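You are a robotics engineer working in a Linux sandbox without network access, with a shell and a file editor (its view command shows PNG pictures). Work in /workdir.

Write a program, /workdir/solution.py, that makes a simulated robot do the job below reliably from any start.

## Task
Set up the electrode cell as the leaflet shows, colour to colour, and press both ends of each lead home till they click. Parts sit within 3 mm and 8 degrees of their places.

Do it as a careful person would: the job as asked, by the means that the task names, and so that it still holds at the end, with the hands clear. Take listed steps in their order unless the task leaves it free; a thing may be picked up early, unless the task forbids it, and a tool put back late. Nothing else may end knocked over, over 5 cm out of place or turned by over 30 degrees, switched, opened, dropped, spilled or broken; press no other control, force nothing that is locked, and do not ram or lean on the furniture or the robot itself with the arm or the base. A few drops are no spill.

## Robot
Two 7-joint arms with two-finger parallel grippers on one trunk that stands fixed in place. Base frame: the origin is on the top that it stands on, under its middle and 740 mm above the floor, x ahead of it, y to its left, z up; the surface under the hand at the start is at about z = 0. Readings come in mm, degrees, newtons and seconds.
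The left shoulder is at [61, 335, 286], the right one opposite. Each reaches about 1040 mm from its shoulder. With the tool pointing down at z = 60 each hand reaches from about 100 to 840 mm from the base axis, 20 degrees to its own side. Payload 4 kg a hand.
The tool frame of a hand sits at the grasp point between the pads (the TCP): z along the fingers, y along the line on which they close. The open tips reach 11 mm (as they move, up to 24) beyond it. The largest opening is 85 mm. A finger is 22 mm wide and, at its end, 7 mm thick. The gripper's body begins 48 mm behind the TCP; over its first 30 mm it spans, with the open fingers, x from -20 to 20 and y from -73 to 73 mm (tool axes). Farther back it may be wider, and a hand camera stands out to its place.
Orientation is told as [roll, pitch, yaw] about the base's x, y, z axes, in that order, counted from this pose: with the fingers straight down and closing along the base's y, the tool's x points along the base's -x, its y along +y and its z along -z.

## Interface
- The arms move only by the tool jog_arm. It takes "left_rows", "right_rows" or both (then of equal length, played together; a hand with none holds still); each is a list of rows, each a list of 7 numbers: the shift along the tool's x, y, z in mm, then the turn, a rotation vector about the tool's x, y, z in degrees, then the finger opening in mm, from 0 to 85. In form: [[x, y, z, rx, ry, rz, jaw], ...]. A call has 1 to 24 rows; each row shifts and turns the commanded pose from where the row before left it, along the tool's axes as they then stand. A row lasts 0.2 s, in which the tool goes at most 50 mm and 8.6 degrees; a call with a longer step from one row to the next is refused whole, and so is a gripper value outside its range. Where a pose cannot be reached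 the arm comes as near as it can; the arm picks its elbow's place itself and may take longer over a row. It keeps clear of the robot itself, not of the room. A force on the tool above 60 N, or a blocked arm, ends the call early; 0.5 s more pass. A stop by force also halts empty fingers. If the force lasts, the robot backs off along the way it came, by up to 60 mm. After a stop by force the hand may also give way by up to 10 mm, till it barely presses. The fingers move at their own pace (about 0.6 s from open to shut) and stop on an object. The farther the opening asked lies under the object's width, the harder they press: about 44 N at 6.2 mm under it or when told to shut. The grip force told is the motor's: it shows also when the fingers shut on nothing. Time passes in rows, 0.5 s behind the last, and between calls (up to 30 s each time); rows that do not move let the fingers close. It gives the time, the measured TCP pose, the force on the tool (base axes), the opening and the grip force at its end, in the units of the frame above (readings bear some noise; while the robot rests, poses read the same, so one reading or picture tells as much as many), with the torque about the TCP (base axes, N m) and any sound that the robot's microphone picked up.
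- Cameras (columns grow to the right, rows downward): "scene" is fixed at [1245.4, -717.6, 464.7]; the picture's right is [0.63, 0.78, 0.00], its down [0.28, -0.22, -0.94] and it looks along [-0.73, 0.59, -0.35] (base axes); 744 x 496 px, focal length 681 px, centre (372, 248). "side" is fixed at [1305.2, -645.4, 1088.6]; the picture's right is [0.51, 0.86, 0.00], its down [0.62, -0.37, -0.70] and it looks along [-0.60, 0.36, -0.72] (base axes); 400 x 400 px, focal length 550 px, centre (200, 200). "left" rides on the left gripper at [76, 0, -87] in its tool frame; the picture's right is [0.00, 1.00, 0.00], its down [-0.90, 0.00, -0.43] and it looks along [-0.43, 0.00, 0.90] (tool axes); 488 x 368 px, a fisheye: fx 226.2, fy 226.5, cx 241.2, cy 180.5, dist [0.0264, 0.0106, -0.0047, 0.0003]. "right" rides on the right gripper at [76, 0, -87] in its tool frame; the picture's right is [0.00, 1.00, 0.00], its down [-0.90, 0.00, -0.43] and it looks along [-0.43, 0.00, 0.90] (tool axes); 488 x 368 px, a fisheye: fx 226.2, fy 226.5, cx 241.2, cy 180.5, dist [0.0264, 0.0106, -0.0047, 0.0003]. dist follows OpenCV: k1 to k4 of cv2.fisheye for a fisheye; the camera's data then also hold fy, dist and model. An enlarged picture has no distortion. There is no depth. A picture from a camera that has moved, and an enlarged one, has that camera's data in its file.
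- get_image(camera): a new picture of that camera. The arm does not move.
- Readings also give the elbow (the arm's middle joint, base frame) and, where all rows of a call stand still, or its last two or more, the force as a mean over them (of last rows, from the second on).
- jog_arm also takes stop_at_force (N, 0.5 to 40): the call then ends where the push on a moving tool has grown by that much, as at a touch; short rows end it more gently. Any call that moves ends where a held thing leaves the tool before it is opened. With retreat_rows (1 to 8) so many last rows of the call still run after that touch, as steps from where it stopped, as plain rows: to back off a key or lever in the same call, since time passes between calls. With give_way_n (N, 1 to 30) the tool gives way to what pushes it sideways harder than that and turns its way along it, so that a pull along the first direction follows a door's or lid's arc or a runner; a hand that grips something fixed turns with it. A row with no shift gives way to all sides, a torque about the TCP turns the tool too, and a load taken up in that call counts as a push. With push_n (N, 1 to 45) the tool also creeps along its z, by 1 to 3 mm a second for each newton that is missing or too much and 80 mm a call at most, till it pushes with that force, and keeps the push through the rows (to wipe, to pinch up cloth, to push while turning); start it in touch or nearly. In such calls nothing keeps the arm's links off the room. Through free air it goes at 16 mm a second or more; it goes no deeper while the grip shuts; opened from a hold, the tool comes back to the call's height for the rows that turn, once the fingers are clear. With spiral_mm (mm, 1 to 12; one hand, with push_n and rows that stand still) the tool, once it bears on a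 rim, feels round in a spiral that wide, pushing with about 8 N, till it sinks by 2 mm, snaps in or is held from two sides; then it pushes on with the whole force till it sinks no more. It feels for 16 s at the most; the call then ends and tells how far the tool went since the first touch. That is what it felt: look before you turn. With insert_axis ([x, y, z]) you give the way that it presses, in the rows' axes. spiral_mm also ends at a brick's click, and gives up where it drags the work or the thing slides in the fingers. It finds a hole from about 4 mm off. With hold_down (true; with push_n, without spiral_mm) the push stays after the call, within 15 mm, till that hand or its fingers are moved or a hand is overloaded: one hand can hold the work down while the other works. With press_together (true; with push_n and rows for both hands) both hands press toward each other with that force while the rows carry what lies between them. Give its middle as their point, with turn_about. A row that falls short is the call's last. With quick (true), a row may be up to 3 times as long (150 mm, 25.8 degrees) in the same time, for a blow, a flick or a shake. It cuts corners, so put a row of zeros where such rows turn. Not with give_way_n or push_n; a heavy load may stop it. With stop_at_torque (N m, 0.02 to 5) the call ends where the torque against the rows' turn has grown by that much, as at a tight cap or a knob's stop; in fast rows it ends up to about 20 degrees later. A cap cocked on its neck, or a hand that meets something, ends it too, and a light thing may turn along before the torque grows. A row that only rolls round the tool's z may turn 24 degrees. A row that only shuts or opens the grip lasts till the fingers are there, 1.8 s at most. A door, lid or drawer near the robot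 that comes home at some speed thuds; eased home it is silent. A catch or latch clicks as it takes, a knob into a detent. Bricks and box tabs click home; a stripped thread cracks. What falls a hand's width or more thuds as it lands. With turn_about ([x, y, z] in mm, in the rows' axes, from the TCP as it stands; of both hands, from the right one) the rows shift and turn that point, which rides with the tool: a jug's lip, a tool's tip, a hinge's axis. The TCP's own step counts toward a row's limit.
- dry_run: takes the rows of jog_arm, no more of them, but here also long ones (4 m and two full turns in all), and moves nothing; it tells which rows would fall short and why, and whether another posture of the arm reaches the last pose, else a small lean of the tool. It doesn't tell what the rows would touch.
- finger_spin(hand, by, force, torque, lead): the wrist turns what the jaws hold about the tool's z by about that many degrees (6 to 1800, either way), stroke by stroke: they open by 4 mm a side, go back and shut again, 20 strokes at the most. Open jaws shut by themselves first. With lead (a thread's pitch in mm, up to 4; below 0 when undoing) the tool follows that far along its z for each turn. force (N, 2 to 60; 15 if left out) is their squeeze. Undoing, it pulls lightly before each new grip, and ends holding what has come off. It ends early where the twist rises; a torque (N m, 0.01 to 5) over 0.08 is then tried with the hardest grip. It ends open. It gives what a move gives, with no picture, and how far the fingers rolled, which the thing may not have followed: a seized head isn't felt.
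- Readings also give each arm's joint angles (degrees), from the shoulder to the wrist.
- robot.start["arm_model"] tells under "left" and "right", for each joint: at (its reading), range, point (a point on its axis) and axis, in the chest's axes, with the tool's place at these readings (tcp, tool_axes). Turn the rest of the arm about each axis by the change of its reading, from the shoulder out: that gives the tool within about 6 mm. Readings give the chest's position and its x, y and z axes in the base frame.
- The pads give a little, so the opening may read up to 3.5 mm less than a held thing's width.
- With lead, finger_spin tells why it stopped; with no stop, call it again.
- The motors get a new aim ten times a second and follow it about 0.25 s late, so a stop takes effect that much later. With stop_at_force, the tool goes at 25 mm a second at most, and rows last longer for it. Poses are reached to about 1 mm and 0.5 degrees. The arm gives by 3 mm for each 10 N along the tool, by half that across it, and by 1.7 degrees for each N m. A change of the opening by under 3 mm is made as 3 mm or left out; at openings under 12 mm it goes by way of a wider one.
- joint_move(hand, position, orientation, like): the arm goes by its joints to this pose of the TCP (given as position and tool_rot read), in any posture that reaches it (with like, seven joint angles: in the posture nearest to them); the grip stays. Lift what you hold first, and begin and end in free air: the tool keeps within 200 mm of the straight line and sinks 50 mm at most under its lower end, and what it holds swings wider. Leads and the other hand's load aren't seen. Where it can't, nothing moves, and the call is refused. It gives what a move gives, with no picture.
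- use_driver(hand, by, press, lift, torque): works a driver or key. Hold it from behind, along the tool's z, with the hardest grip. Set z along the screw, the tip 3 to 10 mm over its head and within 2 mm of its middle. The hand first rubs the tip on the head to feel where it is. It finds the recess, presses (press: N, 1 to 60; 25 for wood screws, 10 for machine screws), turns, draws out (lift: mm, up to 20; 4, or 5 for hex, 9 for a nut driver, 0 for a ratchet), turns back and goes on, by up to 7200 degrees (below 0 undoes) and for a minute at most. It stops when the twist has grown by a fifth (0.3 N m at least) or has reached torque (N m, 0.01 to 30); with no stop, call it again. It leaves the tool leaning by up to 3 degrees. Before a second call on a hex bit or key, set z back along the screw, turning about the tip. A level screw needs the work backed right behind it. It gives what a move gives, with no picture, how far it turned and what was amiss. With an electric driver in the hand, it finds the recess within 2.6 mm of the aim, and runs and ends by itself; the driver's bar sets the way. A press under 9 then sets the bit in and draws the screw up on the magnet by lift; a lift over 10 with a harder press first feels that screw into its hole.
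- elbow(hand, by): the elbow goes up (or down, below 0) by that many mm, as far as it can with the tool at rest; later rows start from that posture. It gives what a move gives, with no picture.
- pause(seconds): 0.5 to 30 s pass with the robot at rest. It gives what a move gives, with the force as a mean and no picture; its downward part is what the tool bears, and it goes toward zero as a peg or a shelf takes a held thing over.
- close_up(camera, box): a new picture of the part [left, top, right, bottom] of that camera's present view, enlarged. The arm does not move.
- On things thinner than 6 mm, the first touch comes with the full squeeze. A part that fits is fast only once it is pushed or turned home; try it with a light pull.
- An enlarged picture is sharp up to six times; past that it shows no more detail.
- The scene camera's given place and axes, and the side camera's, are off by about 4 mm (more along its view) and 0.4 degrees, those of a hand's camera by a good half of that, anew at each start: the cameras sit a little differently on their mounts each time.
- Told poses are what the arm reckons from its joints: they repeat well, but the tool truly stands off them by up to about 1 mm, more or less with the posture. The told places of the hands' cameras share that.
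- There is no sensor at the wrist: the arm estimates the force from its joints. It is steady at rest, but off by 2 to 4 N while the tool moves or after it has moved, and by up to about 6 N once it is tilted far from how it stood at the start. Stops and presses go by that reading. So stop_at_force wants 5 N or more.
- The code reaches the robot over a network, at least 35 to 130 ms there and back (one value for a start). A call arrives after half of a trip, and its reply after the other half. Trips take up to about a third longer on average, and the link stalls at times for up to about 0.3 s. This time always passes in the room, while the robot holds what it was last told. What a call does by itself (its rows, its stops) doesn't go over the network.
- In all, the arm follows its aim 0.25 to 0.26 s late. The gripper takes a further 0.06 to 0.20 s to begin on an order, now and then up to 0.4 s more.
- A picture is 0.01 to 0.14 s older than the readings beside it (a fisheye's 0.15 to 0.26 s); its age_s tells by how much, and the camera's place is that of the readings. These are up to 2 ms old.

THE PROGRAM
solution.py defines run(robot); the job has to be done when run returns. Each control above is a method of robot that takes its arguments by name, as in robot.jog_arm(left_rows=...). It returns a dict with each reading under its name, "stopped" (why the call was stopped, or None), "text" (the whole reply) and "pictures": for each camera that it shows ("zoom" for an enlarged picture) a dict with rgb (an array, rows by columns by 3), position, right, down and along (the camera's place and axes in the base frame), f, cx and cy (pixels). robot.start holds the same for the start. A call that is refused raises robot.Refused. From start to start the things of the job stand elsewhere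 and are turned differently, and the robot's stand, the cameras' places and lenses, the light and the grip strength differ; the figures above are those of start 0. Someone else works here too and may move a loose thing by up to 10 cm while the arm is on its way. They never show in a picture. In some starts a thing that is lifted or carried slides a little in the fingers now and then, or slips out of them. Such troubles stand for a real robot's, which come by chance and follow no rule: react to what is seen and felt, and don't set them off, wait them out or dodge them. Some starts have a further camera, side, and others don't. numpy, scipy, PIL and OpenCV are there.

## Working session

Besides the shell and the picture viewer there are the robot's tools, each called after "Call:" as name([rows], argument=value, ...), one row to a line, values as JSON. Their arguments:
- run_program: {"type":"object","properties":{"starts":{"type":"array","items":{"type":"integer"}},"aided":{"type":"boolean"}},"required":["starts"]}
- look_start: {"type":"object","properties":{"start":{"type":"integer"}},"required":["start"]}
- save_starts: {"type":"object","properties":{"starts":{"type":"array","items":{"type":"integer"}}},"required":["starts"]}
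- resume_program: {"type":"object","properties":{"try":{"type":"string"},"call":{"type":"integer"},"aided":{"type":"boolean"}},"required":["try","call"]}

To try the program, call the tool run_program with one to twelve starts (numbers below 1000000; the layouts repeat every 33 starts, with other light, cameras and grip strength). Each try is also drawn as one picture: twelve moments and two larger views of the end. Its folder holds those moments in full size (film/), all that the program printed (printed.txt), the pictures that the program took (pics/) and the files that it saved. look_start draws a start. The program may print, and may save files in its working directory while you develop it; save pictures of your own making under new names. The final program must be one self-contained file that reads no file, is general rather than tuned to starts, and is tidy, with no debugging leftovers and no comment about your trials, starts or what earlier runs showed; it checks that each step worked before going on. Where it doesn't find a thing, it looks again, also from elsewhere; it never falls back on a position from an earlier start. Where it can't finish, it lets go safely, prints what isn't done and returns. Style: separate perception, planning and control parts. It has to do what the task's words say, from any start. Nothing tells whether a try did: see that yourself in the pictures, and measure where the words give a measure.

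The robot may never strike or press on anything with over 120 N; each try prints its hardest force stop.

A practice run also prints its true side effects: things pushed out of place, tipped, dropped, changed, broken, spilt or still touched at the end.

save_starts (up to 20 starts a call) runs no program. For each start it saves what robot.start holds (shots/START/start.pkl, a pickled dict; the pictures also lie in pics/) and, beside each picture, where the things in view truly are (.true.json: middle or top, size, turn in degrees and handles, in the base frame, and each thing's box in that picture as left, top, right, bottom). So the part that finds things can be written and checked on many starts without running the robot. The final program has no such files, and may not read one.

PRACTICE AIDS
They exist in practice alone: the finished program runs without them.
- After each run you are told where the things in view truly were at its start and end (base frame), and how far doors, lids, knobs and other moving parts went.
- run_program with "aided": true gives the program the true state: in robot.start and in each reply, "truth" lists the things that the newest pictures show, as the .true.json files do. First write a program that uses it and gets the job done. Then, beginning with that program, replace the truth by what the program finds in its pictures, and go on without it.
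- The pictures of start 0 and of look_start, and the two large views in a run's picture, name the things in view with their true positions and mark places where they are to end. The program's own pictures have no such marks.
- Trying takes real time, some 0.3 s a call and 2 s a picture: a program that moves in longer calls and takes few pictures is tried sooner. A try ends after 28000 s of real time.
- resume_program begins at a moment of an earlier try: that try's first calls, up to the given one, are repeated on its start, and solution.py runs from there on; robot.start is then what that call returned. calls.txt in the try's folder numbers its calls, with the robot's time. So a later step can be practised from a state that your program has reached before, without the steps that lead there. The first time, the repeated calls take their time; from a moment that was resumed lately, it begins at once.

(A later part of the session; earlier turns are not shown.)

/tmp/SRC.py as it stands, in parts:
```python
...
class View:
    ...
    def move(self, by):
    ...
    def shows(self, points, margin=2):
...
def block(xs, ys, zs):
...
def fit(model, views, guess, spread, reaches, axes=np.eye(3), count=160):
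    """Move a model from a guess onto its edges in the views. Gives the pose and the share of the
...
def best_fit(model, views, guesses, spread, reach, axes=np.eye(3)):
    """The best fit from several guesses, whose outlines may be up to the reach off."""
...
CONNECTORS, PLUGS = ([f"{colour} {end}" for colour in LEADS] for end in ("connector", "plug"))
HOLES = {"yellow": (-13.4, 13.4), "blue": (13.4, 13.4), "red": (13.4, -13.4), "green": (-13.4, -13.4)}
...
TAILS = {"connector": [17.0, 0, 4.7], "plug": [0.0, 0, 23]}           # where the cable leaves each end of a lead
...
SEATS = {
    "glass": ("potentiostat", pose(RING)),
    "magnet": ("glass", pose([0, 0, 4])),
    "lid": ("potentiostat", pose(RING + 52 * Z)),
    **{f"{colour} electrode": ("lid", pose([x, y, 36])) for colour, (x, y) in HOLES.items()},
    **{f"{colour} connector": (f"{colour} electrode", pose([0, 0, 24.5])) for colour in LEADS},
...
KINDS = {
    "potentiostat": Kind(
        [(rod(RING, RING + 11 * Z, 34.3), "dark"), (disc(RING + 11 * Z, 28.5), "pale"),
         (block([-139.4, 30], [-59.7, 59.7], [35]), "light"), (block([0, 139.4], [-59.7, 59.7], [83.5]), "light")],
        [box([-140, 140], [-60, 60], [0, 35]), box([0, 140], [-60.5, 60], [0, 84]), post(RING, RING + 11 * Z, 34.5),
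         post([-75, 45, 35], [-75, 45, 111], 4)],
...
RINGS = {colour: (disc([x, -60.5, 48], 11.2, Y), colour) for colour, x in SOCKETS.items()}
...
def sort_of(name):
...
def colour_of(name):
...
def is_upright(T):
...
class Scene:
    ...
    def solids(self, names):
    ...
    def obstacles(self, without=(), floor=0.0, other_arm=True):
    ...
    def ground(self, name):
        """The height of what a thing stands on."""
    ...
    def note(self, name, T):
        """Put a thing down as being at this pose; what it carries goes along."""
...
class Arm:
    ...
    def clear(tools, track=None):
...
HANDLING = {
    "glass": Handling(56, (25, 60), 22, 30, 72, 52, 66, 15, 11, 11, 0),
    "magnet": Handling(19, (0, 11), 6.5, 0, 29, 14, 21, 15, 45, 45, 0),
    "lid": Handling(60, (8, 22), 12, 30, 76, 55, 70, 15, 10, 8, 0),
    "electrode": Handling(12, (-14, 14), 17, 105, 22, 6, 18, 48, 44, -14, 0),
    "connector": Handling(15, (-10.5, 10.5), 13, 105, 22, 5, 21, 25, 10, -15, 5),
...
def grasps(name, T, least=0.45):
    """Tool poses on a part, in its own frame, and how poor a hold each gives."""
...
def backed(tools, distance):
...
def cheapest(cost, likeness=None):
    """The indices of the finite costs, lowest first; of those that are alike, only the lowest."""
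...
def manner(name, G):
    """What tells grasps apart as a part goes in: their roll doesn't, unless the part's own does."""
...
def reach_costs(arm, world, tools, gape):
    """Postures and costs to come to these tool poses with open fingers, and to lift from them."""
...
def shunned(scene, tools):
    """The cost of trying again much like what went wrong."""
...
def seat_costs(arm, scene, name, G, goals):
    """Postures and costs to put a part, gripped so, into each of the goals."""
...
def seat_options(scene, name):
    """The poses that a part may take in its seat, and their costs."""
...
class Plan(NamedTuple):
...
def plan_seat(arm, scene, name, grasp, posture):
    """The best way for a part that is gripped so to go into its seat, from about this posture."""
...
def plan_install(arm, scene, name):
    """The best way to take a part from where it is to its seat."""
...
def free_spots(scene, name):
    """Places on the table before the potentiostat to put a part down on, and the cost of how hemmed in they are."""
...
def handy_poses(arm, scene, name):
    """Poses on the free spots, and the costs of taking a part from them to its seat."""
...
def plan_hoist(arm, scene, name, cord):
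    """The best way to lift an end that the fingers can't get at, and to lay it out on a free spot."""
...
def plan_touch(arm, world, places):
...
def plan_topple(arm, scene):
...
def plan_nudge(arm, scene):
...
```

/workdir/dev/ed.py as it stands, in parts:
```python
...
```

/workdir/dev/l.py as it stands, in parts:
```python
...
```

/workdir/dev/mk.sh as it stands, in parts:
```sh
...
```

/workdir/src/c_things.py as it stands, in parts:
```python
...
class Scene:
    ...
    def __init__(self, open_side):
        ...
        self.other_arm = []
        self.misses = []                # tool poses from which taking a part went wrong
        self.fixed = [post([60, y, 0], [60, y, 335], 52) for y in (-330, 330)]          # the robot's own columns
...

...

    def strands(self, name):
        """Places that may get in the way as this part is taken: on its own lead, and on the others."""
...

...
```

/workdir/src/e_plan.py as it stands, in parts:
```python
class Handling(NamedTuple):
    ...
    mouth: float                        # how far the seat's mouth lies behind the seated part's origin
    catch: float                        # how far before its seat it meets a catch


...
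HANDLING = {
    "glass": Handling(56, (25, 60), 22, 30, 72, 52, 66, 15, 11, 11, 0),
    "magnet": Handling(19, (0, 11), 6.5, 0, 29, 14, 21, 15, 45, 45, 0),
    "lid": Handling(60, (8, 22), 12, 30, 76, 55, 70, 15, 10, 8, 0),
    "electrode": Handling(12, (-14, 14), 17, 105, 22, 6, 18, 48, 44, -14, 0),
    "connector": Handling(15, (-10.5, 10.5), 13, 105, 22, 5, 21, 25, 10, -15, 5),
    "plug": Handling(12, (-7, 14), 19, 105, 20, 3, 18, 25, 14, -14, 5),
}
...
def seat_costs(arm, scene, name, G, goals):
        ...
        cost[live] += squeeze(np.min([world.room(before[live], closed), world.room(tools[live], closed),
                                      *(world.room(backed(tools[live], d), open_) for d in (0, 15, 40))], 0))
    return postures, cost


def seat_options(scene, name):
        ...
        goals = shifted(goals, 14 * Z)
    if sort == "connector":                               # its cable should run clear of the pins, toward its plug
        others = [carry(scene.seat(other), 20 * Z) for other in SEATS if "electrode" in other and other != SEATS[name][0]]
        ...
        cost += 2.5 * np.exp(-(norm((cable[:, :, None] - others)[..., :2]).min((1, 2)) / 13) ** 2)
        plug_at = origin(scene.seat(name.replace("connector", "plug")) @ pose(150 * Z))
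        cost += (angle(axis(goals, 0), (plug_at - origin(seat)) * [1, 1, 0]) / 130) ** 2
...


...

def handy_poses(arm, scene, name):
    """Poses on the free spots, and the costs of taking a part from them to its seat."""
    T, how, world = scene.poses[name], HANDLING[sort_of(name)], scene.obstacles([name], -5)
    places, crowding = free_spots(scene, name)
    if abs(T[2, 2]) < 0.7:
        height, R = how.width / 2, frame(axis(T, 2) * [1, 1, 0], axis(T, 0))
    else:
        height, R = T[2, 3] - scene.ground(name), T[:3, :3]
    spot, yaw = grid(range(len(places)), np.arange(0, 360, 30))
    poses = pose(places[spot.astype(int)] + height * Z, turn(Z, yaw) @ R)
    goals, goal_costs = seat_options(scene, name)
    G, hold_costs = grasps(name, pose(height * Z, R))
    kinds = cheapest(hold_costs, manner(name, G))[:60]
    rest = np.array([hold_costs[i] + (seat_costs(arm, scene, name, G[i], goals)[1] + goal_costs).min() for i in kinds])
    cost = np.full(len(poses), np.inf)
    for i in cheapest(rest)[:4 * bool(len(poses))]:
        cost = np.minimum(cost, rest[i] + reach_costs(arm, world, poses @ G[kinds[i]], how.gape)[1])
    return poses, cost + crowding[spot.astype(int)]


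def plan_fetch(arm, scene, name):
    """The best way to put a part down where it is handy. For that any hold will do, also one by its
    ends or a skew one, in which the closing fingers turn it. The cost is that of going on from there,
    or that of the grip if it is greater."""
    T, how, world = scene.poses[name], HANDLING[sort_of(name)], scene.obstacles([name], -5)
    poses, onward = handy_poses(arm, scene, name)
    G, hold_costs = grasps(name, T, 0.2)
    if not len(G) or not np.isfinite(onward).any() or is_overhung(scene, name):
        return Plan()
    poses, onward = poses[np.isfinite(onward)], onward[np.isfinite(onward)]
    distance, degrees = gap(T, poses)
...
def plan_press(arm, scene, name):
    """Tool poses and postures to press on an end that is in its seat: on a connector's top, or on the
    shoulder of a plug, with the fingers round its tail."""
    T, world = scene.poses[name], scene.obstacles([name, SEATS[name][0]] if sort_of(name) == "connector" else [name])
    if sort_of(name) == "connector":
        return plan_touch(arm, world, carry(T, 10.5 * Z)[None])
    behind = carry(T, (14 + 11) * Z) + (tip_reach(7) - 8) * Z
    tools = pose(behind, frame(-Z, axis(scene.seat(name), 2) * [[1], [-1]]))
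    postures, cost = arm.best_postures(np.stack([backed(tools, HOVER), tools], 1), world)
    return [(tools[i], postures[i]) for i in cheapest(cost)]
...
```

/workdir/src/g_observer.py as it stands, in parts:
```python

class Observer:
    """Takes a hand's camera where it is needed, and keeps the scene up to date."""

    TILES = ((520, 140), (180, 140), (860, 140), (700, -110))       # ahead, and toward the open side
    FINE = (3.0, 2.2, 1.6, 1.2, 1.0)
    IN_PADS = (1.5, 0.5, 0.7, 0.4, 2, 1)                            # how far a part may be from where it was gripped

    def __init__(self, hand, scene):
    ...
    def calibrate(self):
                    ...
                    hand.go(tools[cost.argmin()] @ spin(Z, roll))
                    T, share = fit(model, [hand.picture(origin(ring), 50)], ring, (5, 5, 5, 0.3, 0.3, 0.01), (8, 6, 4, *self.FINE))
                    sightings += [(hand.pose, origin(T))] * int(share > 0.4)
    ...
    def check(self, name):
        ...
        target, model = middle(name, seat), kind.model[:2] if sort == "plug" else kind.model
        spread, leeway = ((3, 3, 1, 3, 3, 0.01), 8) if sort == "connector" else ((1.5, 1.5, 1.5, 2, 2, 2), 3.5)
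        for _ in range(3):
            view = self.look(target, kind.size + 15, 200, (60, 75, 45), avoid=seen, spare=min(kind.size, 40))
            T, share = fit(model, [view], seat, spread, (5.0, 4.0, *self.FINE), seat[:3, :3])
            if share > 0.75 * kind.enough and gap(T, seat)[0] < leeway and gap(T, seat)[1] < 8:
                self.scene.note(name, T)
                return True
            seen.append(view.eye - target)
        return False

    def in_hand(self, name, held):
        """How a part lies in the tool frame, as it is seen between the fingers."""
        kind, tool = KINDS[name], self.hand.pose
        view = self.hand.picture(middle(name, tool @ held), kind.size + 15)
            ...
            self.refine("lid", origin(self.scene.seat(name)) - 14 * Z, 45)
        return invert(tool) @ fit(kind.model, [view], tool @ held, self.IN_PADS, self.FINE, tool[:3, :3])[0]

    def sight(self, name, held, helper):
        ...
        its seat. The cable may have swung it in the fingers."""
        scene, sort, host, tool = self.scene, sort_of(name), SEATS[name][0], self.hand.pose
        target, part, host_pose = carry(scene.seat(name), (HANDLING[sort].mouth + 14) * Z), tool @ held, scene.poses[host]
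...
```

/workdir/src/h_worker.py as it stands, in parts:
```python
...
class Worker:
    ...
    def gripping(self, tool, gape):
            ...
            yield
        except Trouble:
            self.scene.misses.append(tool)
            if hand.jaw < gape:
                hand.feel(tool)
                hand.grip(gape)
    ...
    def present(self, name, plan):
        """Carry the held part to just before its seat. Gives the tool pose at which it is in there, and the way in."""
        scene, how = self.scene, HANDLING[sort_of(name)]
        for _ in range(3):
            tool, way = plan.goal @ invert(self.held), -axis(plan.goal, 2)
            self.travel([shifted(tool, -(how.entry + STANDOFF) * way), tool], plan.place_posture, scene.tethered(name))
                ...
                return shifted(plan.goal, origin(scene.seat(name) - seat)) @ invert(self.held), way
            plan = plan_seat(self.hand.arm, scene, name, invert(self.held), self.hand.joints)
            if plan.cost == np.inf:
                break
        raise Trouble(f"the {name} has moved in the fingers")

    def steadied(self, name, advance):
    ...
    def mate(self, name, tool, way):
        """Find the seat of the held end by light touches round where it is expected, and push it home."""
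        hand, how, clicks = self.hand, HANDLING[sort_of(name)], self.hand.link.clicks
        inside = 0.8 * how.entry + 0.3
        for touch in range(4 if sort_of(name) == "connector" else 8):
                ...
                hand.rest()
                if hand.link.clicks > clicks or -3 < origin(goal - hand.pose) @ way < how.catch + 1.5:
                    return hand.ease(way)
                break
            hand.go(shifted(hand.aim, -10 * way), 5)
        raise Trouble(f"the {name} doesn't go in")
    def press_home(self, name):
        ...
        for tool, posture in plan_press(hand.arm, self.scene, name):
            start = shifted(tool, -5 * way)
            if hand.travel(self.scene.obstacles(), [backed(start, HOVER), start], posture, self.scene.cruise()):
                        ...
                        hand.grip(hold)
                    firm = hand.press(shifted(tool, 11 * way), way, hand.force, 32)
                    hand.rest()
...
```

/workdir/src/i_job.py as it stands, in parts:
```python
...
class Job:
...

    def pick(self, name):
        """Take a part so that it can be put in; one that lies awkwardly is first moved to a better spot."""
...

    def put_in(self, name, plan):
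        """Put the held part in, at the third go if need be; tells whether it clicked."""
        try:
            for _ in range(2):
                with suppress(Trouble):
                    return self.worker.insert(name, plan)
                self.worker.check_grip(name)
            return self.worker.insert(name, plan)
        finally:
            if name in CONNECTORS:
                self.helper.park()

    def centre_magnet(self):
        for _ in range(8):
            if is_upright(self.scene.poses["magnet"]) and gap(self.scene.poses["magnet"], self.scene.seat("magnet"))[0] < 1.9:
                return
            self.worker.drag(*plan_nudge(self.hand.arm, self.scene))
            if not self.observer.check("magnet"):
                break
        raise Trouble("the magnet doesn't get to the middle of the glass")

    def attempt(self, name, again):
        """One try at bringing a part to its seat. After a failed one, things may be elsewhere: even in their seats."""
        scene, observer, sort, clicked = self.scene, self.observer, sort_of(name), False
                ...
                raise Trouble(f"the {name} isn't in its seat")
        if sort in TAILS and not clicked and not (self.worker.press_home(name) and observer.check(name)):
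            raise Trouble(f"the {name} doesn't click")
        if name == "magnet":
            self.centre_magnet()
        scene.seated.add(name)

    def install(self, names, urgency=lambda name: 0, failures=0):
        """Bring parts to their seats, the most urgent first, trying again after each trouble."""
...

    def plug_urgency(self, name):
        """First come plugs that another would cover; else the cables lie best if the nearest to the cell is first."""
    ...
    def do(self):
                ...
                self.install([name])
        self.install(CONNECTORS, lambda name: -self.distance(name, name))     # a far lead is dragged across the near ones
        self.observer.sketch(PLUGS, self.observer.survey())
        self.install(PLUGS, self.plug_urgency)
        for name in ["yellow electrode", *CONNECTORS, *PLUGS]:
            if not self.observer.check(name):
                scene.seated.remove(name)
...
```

```bash
cd /workdir; cat > /tmp/e.py <<'E'
exec(open('/workdir/dev/ed.py').read())
# ---- H: sight
sub('g','''class Observer:
    """Takes a hand''','''class Sighting:
    """Pictures of a held end of a lead and its seat, each moved so that it shows the seat where that is believed to be."""

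    def __init__(self, scene, name, part, fingers):
        sort, host = sort_of(name), SEATS[name][0]
        self.host_model = [RINGS[colour_of(name)]] if sort == "plug" else KINDS[host].model
        self.host_pose, self.target = scene.poses[host], carry(scene.seat(name), (HANDLING[sort].mouth + 14) * Z)
        self.marks = carry(part, KINDS[name].model[0][0]), carry(self.host_pose, self.host_model[0][0])
        self.screen, self.body = fingers + scene.solids(scene.seated - {host}), placed(part, KINDS[name].solids)
        self.views = []

    def add(self, view):
        """Use a view if it shows both; tells how far it was moved."""
        view.screen = self.screen + self.body
        found, share = fit(self.host_model, [view], self.host_pose, (3, 3, 3, 0.01, 0.01, 0.01), (7.0, 5.0, 4.0, *FINE), count=80)
        view.screen = self.screen
        if share < 0.4 or view.shows(self.marks[0]).mean() < 0.3:
            return np.zeros(3)
        view.move(origin(self.host_pose - found))
        self.views.append(view)
        return origin(self.host_pose - found)

    def likeness(self, ways):
        """How nearly the least like of the views runs along each of these ways."""
        return np.min([abs(ways @ unit(view.eye - self.target)) for view in self.views] or [np.zeros(len(ways))], 0)

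    def is_crossed(self):
        return bool(self.views) and self.likeness(unit([view.eye - self.target for view in self.views])).min() < 0.8

    def dislike(self, ways):
        """How little a further view from each of these ways would add."""
        eyes = self.target + 270 * ways[:, None]
        return 6 * self.likeness(ways) ** 2 + 8 * sum(Obstacles(self.screen).hides(m + 0 * eyes, eyes).mean(1) for m in self.marks)


class Observer:
    """Takes a hand''')
sub('g','''    FINE = (3.0, 2.2, 1.6, 1.2, 1.0)
    IN_PADS = (1.5, 0.5, 0.7, 0.4, 2, 1)                            # how far a part may be from where it was gripped
''','')
sub('g','self.FINE','FINE',0); sub('g','self.IN_PADS','IN_PADS',0)
sub('g','''class Sighting:''','''FINE = (3.0, 2.2, 1.6, 1.2, 1.0)        # how far from an outline its edge is sought, in each round of a close fit
IN_PADS = (1.5, 0.5, 0.7, 0.4, 2, 1)    # how far a part may be from where it was gripped


class Sighting:''')
between('g','''        scene, sort, host, tool = self.scene, sort_of(name), SEATS[name][0], self.hand.pose''',None,
'''        hand, model, tool, seen = self.hand, KINDS[name].model, self.hand.pose, []
        part = tool @ held
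        sighting = Sighting(self.scene, name, part, placed(tool, finger_solids(hand.opening)))
        own_view, views = hand.picture(sighting.target, 45), sighting.views
        moved = sighting.add(own_view)
        sighting.add(self.scene_camera.picture(sighting.target, 45))
        while name in CONNECTORS and not sighting.is_crossed() and len(seen) < 3:
            view = helper.look(sighting.target, avoid=seen, dislike=sighting.dislike)
            if view is None:
                break
            seen.append(view.eye - sighting.target)
            sighting.add(view)
        if not sighting.is_crossed() and own_view not in views:
            views.append(own_view)
        if not sighting.is_crossed():
            return invert(tool) @ fit(model, views, shifted(part, moved), IN_PADS, FINE, tool[:3, :3])[0]
        near, share = fit(model, views, part, (2.5, 2, 2.5, 1, 6, 1), (4.0, *FINE), tool[:3, :3])
        x, z, swing = grid([-4, 4], [-4, 4], [-36, -18, 0, 18, 36])
        pads = tool @ pose((tip_reach(hand.opening) - 5) * Z)
        guesses = pads @ pose(np.c_[x, 0 * x, z], turn(Y, swing)) @ invert(pads) @ part
        swung, swung_share = best_fit(model, views, guesses, (3, 2, 3, 1, 10, 1), 4, tool[:3, :3])
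        return invert(tool) @ (swung if swung_share > 1.4 * share + 0.08 else near)
''')
# ---- F: check
between('g','''        spread, leeway = ((3, 3, 1''','''    def in_hand''','''        spread, leeway = ((3, 3, 1, 3, 3, 0.01), 8) if sort == "connector" else ((1.5, 1.5, 1.5, 2, 2, 2), 3.5)
        guesses = seat @ pose(block([0], [0], [0, 4, 8] if sort == "plug" else [0]))         # a plug may stand proud
        for _ in range(3):
            view = self.look(target, kind.size + 15, 200, (60, 75, 45), avoid=seen, spare=min(kind.size, 40))
            T, share = max((fit(model, [view], guess, spread, (5.0, 4.0, *FINE), seat[:3, :3]) for guess in guesses),
                           key=lambda found: found[1])
            if share > 0.75 * kind.enough and gap(T, guesses)[0].min() < leeway and gap(T, seat)[1] < 8:
                self.scene.note(name, T)
                return True
            seen.append(view.eye - target)
        return False

''')
sub('c','''    def strands(self, name):''','''    def is_proud(self, name):
        """Whether a plug was seen to stand out of its socket."""
        return name in PLUGS and (invert(self.seat(name)) @ self.poses[name])[2, 3] > 3.5

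    def stubs(self):
        """The first stretch of cable of each connector that is on, where that is still straight."""
        return Obstacles([solid for name in self.seated.intersection(CONNECTORS)
                          for solid in placed(self.poses[name], [post(TAILS["connector"], TAILS["connector"] + 21 * X, 2)])], -np.inf)

    def strands(self, name):''')
sub('c','tool poses from which taking a part went wrong','tool poses at which taking a part, or putting it in, went wrong')
# ---- E
sub('e','''                                      *(world.room(backed(tools[live], d), open_) for d in (0, 15, 40))], 0))
''','''                                      *(world.room(backed(tools[live], d), open_) for d in (0, 15, 40))], 0))
        cost[live] += shunned(scene, tools[live]) + 4 * np.exp(-np.maximum(scene.stubs().room(tools[live], closed), 0) / 4)
''')
between('e','''    if sort == "connector":                               # its cable should''','''        plug_at =''','''    if sort == "connector":                               # its cable should run clear of the others, toward its plug
        cable = carry(goals, TAILS[sort] + np.arange(-7, 33, 4)[:, None] * X)
        for other in (other for other in CONNECTORS if other != name):
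            weight, width = (5, 12) if other in scene.seated else (8, 20)
            hindrance = weight * np.exp(-(norm((cable - origin(scene.seat(other)))[..., :2]).min(1) / width) ** 2)
            cost += hindrance - hindrance.min()
''')
# ---- B
between('e','''def handy_poses''','''    G, hold_costs = grasps(name, T, 0.2)''','''def handy_poses(arm, scene, name):
    """Poses on the free spots, and the costs of taking a part from them to its seat. Once the end of a lead
    is let go, its cable may roll it level and turn it a little."""
    T, how, world = scene.poses[name], HANDLING[sort_of(name)], scene.obstacles([name], -5)
    places, crowding = free_spots(scene, name)
    if is_upright(T):
        height, R = T[2, 3] - scene.ground(name), T[:3, :3]
    else:
        height, R = how.width / 2, frame(axis(T, 2) * [1, 1, 0], axis(T, 0))
    level = frame(R[:, 2], R[:, 0] * [1, 1, 0]) if abs(R[2, 0]) < 0.7 else R
    spots, yaws = places[:, None] + height * Z, turn(Z, np.arange(0, 360, 30))
    poses, settled = (pose(spots, yaws @ attitude).reshape(-1, 4, 4) for attitude in (R, level))
    goals, goal_costs = seat_options(scene, name)
    G, hold_costs = grasps(name, pose(height * Z, level))
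    kinds = cheapest(hold_costs, manner(name, G))[:60]
    rest = np.array([hold_costs[i] + (seat_costs(arm, scene, name, G[i], goals)[1] + goal_costs).min() for i in kinds])
    cost = np.full(len(poses), np.inf)
    for i in cheapest(rest)[:4 * bool(len(poses))]:
        cost = np.minimum(cost, rest[i] + reach_costs(arm, world, settled @ G[kinds[i]], how.gape)[1])
    cost = cost.reshape(-1, len(yaws))
    cost = 0.5 * cost + 0.25 * sum(np.minimum(np.roll(cost, side, 1), cost + 6) for side in (-1, 1))
    return poses, (cost + crowding[:, None]).ravel()


def plan_fetch(arm, scene, name, poses, onward):
    """The best way to put a part down in one of the handy poses. For that any hold will do, also one by its
    ends or a skew one, in which the closing fingers turn it. The cost is that of going on from there,
    or that of the grip if it is greater."""
    T, how, world = scene.poses[name], HANDLING[sort_of(name)], scene.obstacles([name], -5)
''')
between('i','''    def pick(self, name):''','''    def put_in''','''    def rearrange(self, name, direct, toll):
        """Move a part to a handier spot, if that saves more than the toll on the direct cost; tells whether it was moved."""
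        scene, arm = self.scene, self.hand.arm
        if direct <= 5 + toll:
            return False
        poses, onward = handy_poses(arm, scene, name)
        fetch = plan_fetch(arm, scene, name, poses, onward)
        least, ideal = min(direct, fetch.cost + toll), max(onward.min(initial=20), 4) + toll
        if sort_of(name) in TAILS and least > ideal + 4:
            hoist = plan_hoist(arm, scene, name, self.observer.inspect_cord(name))
            if hoist.cost + ideal < least:
                self.worker.hoist(name, hoist)
                return True
        if least < direct:
            self.worker.fetch(name, fetch)
        return least < direct

    def pick(self, name):
        """Take a part so that it can be put in; one that lies awkwardly is first moved."""
        scene, arm, plan = self.scene, self.hand.arm, Plan()
        for toll in (2, 4, 6, np.inf):
            if name not in [f"{colour} electrode" for colour in scene.racked]:
                self.observer.locate(name)
            if name == "magnet" and not is_upright(scene.poses[name]):
                self.worker.drag(*plan_topple(arm, scene))
                continue
            plan = Plan() if name in scene.doubtful and toll < np.inf else plan_install(arm, scene, name)
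            if not self.rearrange(name, plan.cost, toll):
                break
            plan = Plan()
        if plan.cost == np.inf:
            raise Trouble(f"the hand can't get at the {name}")
        self.worker.take(name, plan)
        return plan

''')
between('i','''    def put_in''','''    def centre_magnet''','''    def put_in(self, name, plan):
        """Put the held part in, at the third go if need be, each time in another way; tells whether it clicked."""
        try:
            for _ in range(2):
                with suppress(Trouble):
                    return self.worker.insert(name, plan)
                self.worker.check_grip(name)
                plan = self.worker.replan(name)
            return self.worker.insert(name, plan)
        finally:
            if name in CONNECTORS:
                self.helper.park()

''')
between('i','''    def centre_magnet''','''    def attempt''','''    def centre_magnet(self):
        scene = self.scene
        for _ in range(10):
            if is_upright(scene.poses["magnet"]) and gap(scene.poses["magnet"], scene.seat("magnet"))[0] < 1.9:
                return
            self.worker.drag(*plan_nudge(self.hand.arm, scene))
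            if not self.observer.check("magnet"):
                break
        raise Trouble("the magnet doesn't get to the middle of the glass")

''')
sub('i','''        if sort in TAILS and not clicked and not (self.worker.press_home(name) and observer.check(name)):
            raise Trouble(f"the {name} doesn't click")
''','''        if sort in TAILS and (not clicked or scene.is_proud(name)):
            if not (self.worker.press_home(name) and observer.check(name)) or scene.is_proud(name):
                raise Trouble(f"the {name} doesn't click")
''')
sub('i','''        scene.seated.add(name)
''','''        scene.seated.add(name)
        scene.misses.clear()
''')
sub('i','''    def plug_urgency''','''    def connector_urgency(self, name):
        """First comes the one at the back, which the others would hem in; then the nearest, as a far lead is dragged across it."""
        return np.inf if HOLES[colour_of(name)][1] > 0 else -self.distance(name, name)

    def plug_urgency''')
sub('i','''lambda name: -self.distance(name, name))     # a far lead is dragged across the near ones''','self.connector_urgency)')
sub('i','''        for name in ["yellow electrode", *CONNECTORS, *PLUGS]:
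            if not self.observer.check(name):''','''        for name in CONNECTORS + PLUGS:
            if not self.observer.check(name) or scene.is_proud(name):''')
# ---- worker
sub('h','''            plan = plan_seat(self.hand.arm, scene, name, invert(self.held), self.hand.joints)
            if plan.cost == np.inf:
                break
        raise Trouble(f"the {name} has moved in the fingers")
''','''            plan = self.replan(name)
        raise Trouble(f"the {name} keeps moving in the fingers")

    def replan(self, name):
        """A way into its seat for a part as it is held now."""
        plan = plan_seat(self.hand.arm, self.scene, name, invert(self.held), self.hand.joints)
        if plan.cost == np.inf:
            raise Trouble(f"the {name} has moved in the fingers")
        return plan
''')
sub('h','''            except Trouble:
                hand.go(start, 5)
''','''            except Trouble:
                self.scene.misses.append(tool)
                hand.go(start, 5)
''')
sub('h','''        """Find the seat of the held end by light touches round where it is expected, and push it home."""
        hand, how, clicks = self.hand, HANDLING[sort_of(name)], self.hand.link.clicks
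''','''        """Find the seat of the held end by light touches round where it is expected, and push it in."""
        hand, how = self.hand, HANDLING[sort_of(name)]
''')
sub('h','''                if hand.link.clicks > clicks or -3 < origin(goal - hand.pose) @ way < how.catch + 1.5:
                    return hand.ease(way)
                break
''','''                return hand.ease(way)
''')
sub('h','start = shifted(tool, -5 * way)','start = shifted(tool, -12 * way)')
sub('h','hand.press(shifted(tool, 11 * way), way, hand.force, 32)','hand.press(shifted(tool, 5 * way), way, hand.force, 32)')
sub('e','''    T, world = scene.poses[name], scene.obstacles([name, SEATS[name][0]] if sort_of(name) == "connector" else [name])
    if sort_of(name) == "connector":
        return plan_touch(arm, world, carry(T, 10.5 * Z)[None])
    behind = carry(T, (14 + 11) * Z) + (tip_reach(7) - 8) * Z
    tools = pose(behind, frame(-Z, axis(scene.seat(name), 2) * [[1], [-1]]))
''','''    if name in CONNECTORS:
        return plan_touch(arm, scene.obstacles([name, SEATS[name][0]]), carry(scene.poses[name], 10.5 * Z)[None])
    seat, world = scene.seat(name), scene.obstacles([name])
    tools = pose(carry(seat, (14 + 11) * Z) + (tip_reach(7) - 8) * Z, frame(-Z, axis(seat, 2) * [[1], [-1]]))
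''')
sub('e','"""Tool poses and postures to press on an end that is in its seat: on a connector\'s top, or on the\n    shoulder of a plug, with the fingers round its tail."""','"""Tool poses and postures at which an end is pressed home: by a connector\'s top, or by the\n    shoulder of a plug, with the fingers round its tail."""')
E
python3 /tmp/e.py; grep -n "def pose" -A12 src/a_geometry.py; grep -n "def gap" -A6 src/a_geometry.py;  grep -n "def frame" -A8 src/a_geometry.py; grep -n "def post" -A6 src/a_geometry.py; cat dev/t26.py; grep -n "\.catch" src/*.py
```

```text
76:def pose(p=(0, 0, 0), R=np.eye(3)):
77-    p = np.asarray(p, float)
78-    T = np.zeros(np.broadcast_shapes(p.shape[:-1], R.shape[:-2]) + (4, 4))
79-    T[..., :3, :3], T[..., :3, 3], T[..., 3, 3] = R, p, 1
80-    return T
81-
82-
83-def spin(axis, degrees):
84-    return pose(R=turn(axis, degrees))
85-
86-
87-def origin(T):
88-    return T[..., :3, 3]
112:def gap(A, B):
113-    """Distance and angle between two poses."""
114-    D = invert(A) @ B
115-    return norm(origin(D)), norm(rotvec(D[..., :3, :3]))
116-
117-
118-def straight(A, B, step=45.0, twist=7.5):
69:def frame(z, x):
70-    """The rotation with this z axis and an x axis as near as can be to the given one."""
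71-    z = unit(z)
72-    x = unit(x - z * dot(np.asarray(x, float), z))
73-    return np.stack(np.broadcast_arrays(x, np.cross(z, x), z), -1)
74-
75-
76-def pose(p=(0, 0, 0), R=np.eye(3)):
77-    p = np.asarray(p, float)
132:def post(a, b, radius):
133-    a, b = np.array(a, float), np.array(b, float)
134-    return pose((a + b) / 2, frame(b - a, [0.3, 0.5, 0.1])), np.array([radius, radius, norm(b - a) / 2]), True
135-
136-
137-def placed(T, solids):
138-    return [(T @ P, half, is_round) for P, half, is_round in solids]
exec(open('/workdir/dev/t23.py').read().split("if __name__")[0])
for a in sys.argv[1:]:
    run,n=a.split(':'); arm,sc,name=load_plan(run,n); T=sc.poses[name]
    G,h=grasps(name,T,0.2); print(a,origin(T),axis(T,2),'tail',axis(T,0),len(G),is_overhung(sc,name))
    p,c=pick_costs(arm,sc,name,T@G,22); print(' pick finite',np.isfinite(c).sum(),(c+h).min()); t=time.time()
    f=plan_fetch(arm,sc,name); print(' fetch',f.cost,f.goal is not None and (origin(f.goal),np.degrees(np.arctan2(f.goal[1,2],f.goal[0,2])).round()),'install',plan_install(arm,sc,name).cost,f'{time.time()-t:.1f}s')
src/e_plan.py:79:    cost = (12 if how.catch and least > 0.3 else 4) * (1 - np.minimum(held / (0.88 * how.bite - 0.5), 1)) + (1 - down) + 5 * abs(tools[:, 2, 1])
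src/h_worker.py:207:            self.held = self.observer.sight(name, before, self.helper) if how.catch else self.observer.in_hand(name, before)
src/h_worker.py:231:                (self.mate if how.catch else self.push_in)(name, tool, way)
```

```bash
cd /workdir; cat > /tmp/e.py <<'E'
exec(open('/workdir/dev/ed.py').read())
sub('e','''    catch: float                        # how far before its seat it meets a catch
''','')
sub('e','11, 11, 0),','11, 11),'); sub('e','45, 45, 0),','45, 45),'); sub('e','10, 8, 0),','10, 8),'); sub('e','44, -14, 0),','44, -14),'); sub('e','-15, 5),','-15),'); sub('e','14, -14, 5),','14, -14),')
sub('e','''    cost = (12 if how.catch and least > 0.3 else 4) * (1 - np.minimum(held / (0.88 * how.bite - 0.5), 1)) + (1 - down) + 5 * abs(tools[:, 2, 1])
''','''    weight = 12 if sort_of(name) in TAILS and least > 0.3 else 4        # what is to click needs a firm hold
    cost = weight * (1 - np.minimum(held / (0.88 * how.bite - 0.5), 1)) + (1 - down) + 5 * abs(tools[:, 2, 1])
''')
sub('h','''            self.held = self.observer.sight(name, before, self.helper) if how.catch else self.observer.in_hand(name, before)
''','''            self.held = observer.sight(name, before, self.helper) if sort_of(name) in TAILS else observer.in_hand(name, before)
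''')
sub('h','''        scene, how = self.scene, HANDLING[sort_of(name)]
        for _ in range(3):
            tool, way = plan.goal''','''        scene, observer, how = self.scene, self.observer, HANDLING[sort_of(name)]
        for _ in range(3):
            tool, way = plan.goal''')
sub('h','self.mate if how.catch else','self.mate if sort_of(name) in TAILS else')
sub('dev/t26.py','f=plan_fetch(arm,sc,name);','hp=handy_poses(arm,sc,name); print(" ideal",hp[1].min()); f=plan_fetch(arm,sc,name,*hp);')
E
python3 /tmp/e.py; python3 dev/t26.py 032_10:338 032_10:370 032_10:402 032_10:453 032_8:500 2>&1 | tail -22; ls runs/032_start8/v | grep plan; OMP_NUM_THREADS=1 python3 dev/t31.py '032_start8'
```

```text
032_10:338 [ 623.35 -297.76    7.12] [ 0.78 -0.63 -0.05] tail [0.63 0.77 0.09] 122 False
 pick finite 98 1.475933836176194
 ideal 8.041894798468975
 fetch 8.464853076203005 (array([ 621.08, -296.44,    7.5 ]), np.float64(-99.0)) install inf 3.0s
032_10:370 [ 625.92 -337.2     8.51] [ 0.87 -0.49  0.01] tail [0.47 0.85 0.24] 78 False
 pick finite 67 2.254085681819034
 ideal 8.052840260429443
 fetch 8.262696810576093 (array([ 621.17, -331.44,    7.5 ]), np.float64(-119.0)) install inf 2.6s
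032_10:402 [ 629.23 -269.76    7.86] [ 0.83  0.55 -0.06] tail [-0.53  0.82  0.24] 108 False
 pick finite 92 2.1089632392071738
 ideal 8.045443149606015
 fetch 8.401152287454877 (array([ 681.17, -331.29,    7.5 ]), np.float64(124.0)) install inf 3.0s
032_10:453 [ 649.98 -350.66    7.61] [ 0.79  0.61 -0.1 ] tail [-0.57  0.78  0.25] 122 False
 pick finite 98 1.2742112523863605
 ideal 8.041446113841165
 fetch 8.088505841725642 (array([ 681.17, -331.29,    7.5 ]), np.float64(128.0)) install inf 2.9s
Traceback (most recent call last):
  File "/workdir/dev/t26.py", line 3, in <module>
    run,n=a.split(':'); arm,sc,name=load_plan(run,n); T=sc.poses[name]
                                    ~~~~~~~~~^^^^^^^
  File "<string>", line 6, in load_plan
FileNotFoundError: [Errno 2] No such file or directory: '/workdir/runs/032_start8/v/plan500.pk'
plan254.pk
plan281.pk
plan333.pk
plan360.pk
plan386.pk
plan414.pk
plan470.pk
plan499.pk
plan645.pk
plan673.pk
plan746.pk
plan773.pk
plan831.pk
plan889.pk
 8 0299 blue conn t6   e0.7 n2 near 0.68 t6 e0.7 | far +0.03 t5 e0.8
 8 0431 green con t2   e0.4 n2 near 0.61 t3 e0.4 | far +0.06 t4 e0.4
 8 0516 red conne t1   e0.6 n2 near 0.40 t1 e0.6 | far +0.19 t17 e2.9
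 8 0526 red conne t20  e0.5 n2 near 0.26 t1 e2.5 | far +0.48 t20 e0.5
 8 0536 red conne t1   e0.5 n2 near 0.43 t1 e0.5 | far +0.18 t18 e2.9
 8 0546 red conne t18  e4.1 n2 near 0.46 t4 e4.1 | far +0.16 t20 e1.1
 8 0556 red conne t2   e0.7 n2 near 0.45 t2 e0.7 | far +0.14 t19 e3.1
 8 0566 red conne t17  e3.2 n2 near 0.46 t0 e3.2 | far +0.15 t18 e0.6
 8 0576 red conne t3   e0.7 n2 near 0.49 t3 e0.7 | far +0.03 t1 e2.7
 8 0692 red conne t3   e1.4 n2 near 0.79 t2 e1.4 | far +0.04 t8 e1.5
 8 0786 green plu t92  e0.5
 8 0845 red plug  t90  e1.0
 8 0901 blue plug t92  e0.9 n2 near 0.37 t1 e0.9 | far +0.07 t18 e6.4
```

```bash
cd /workdir; dev/mk.sh src/*.py dev/dbg.py; python3 -c "import ast;ast.parse(open('solution.py').read())"
```

```text
(no output)
```

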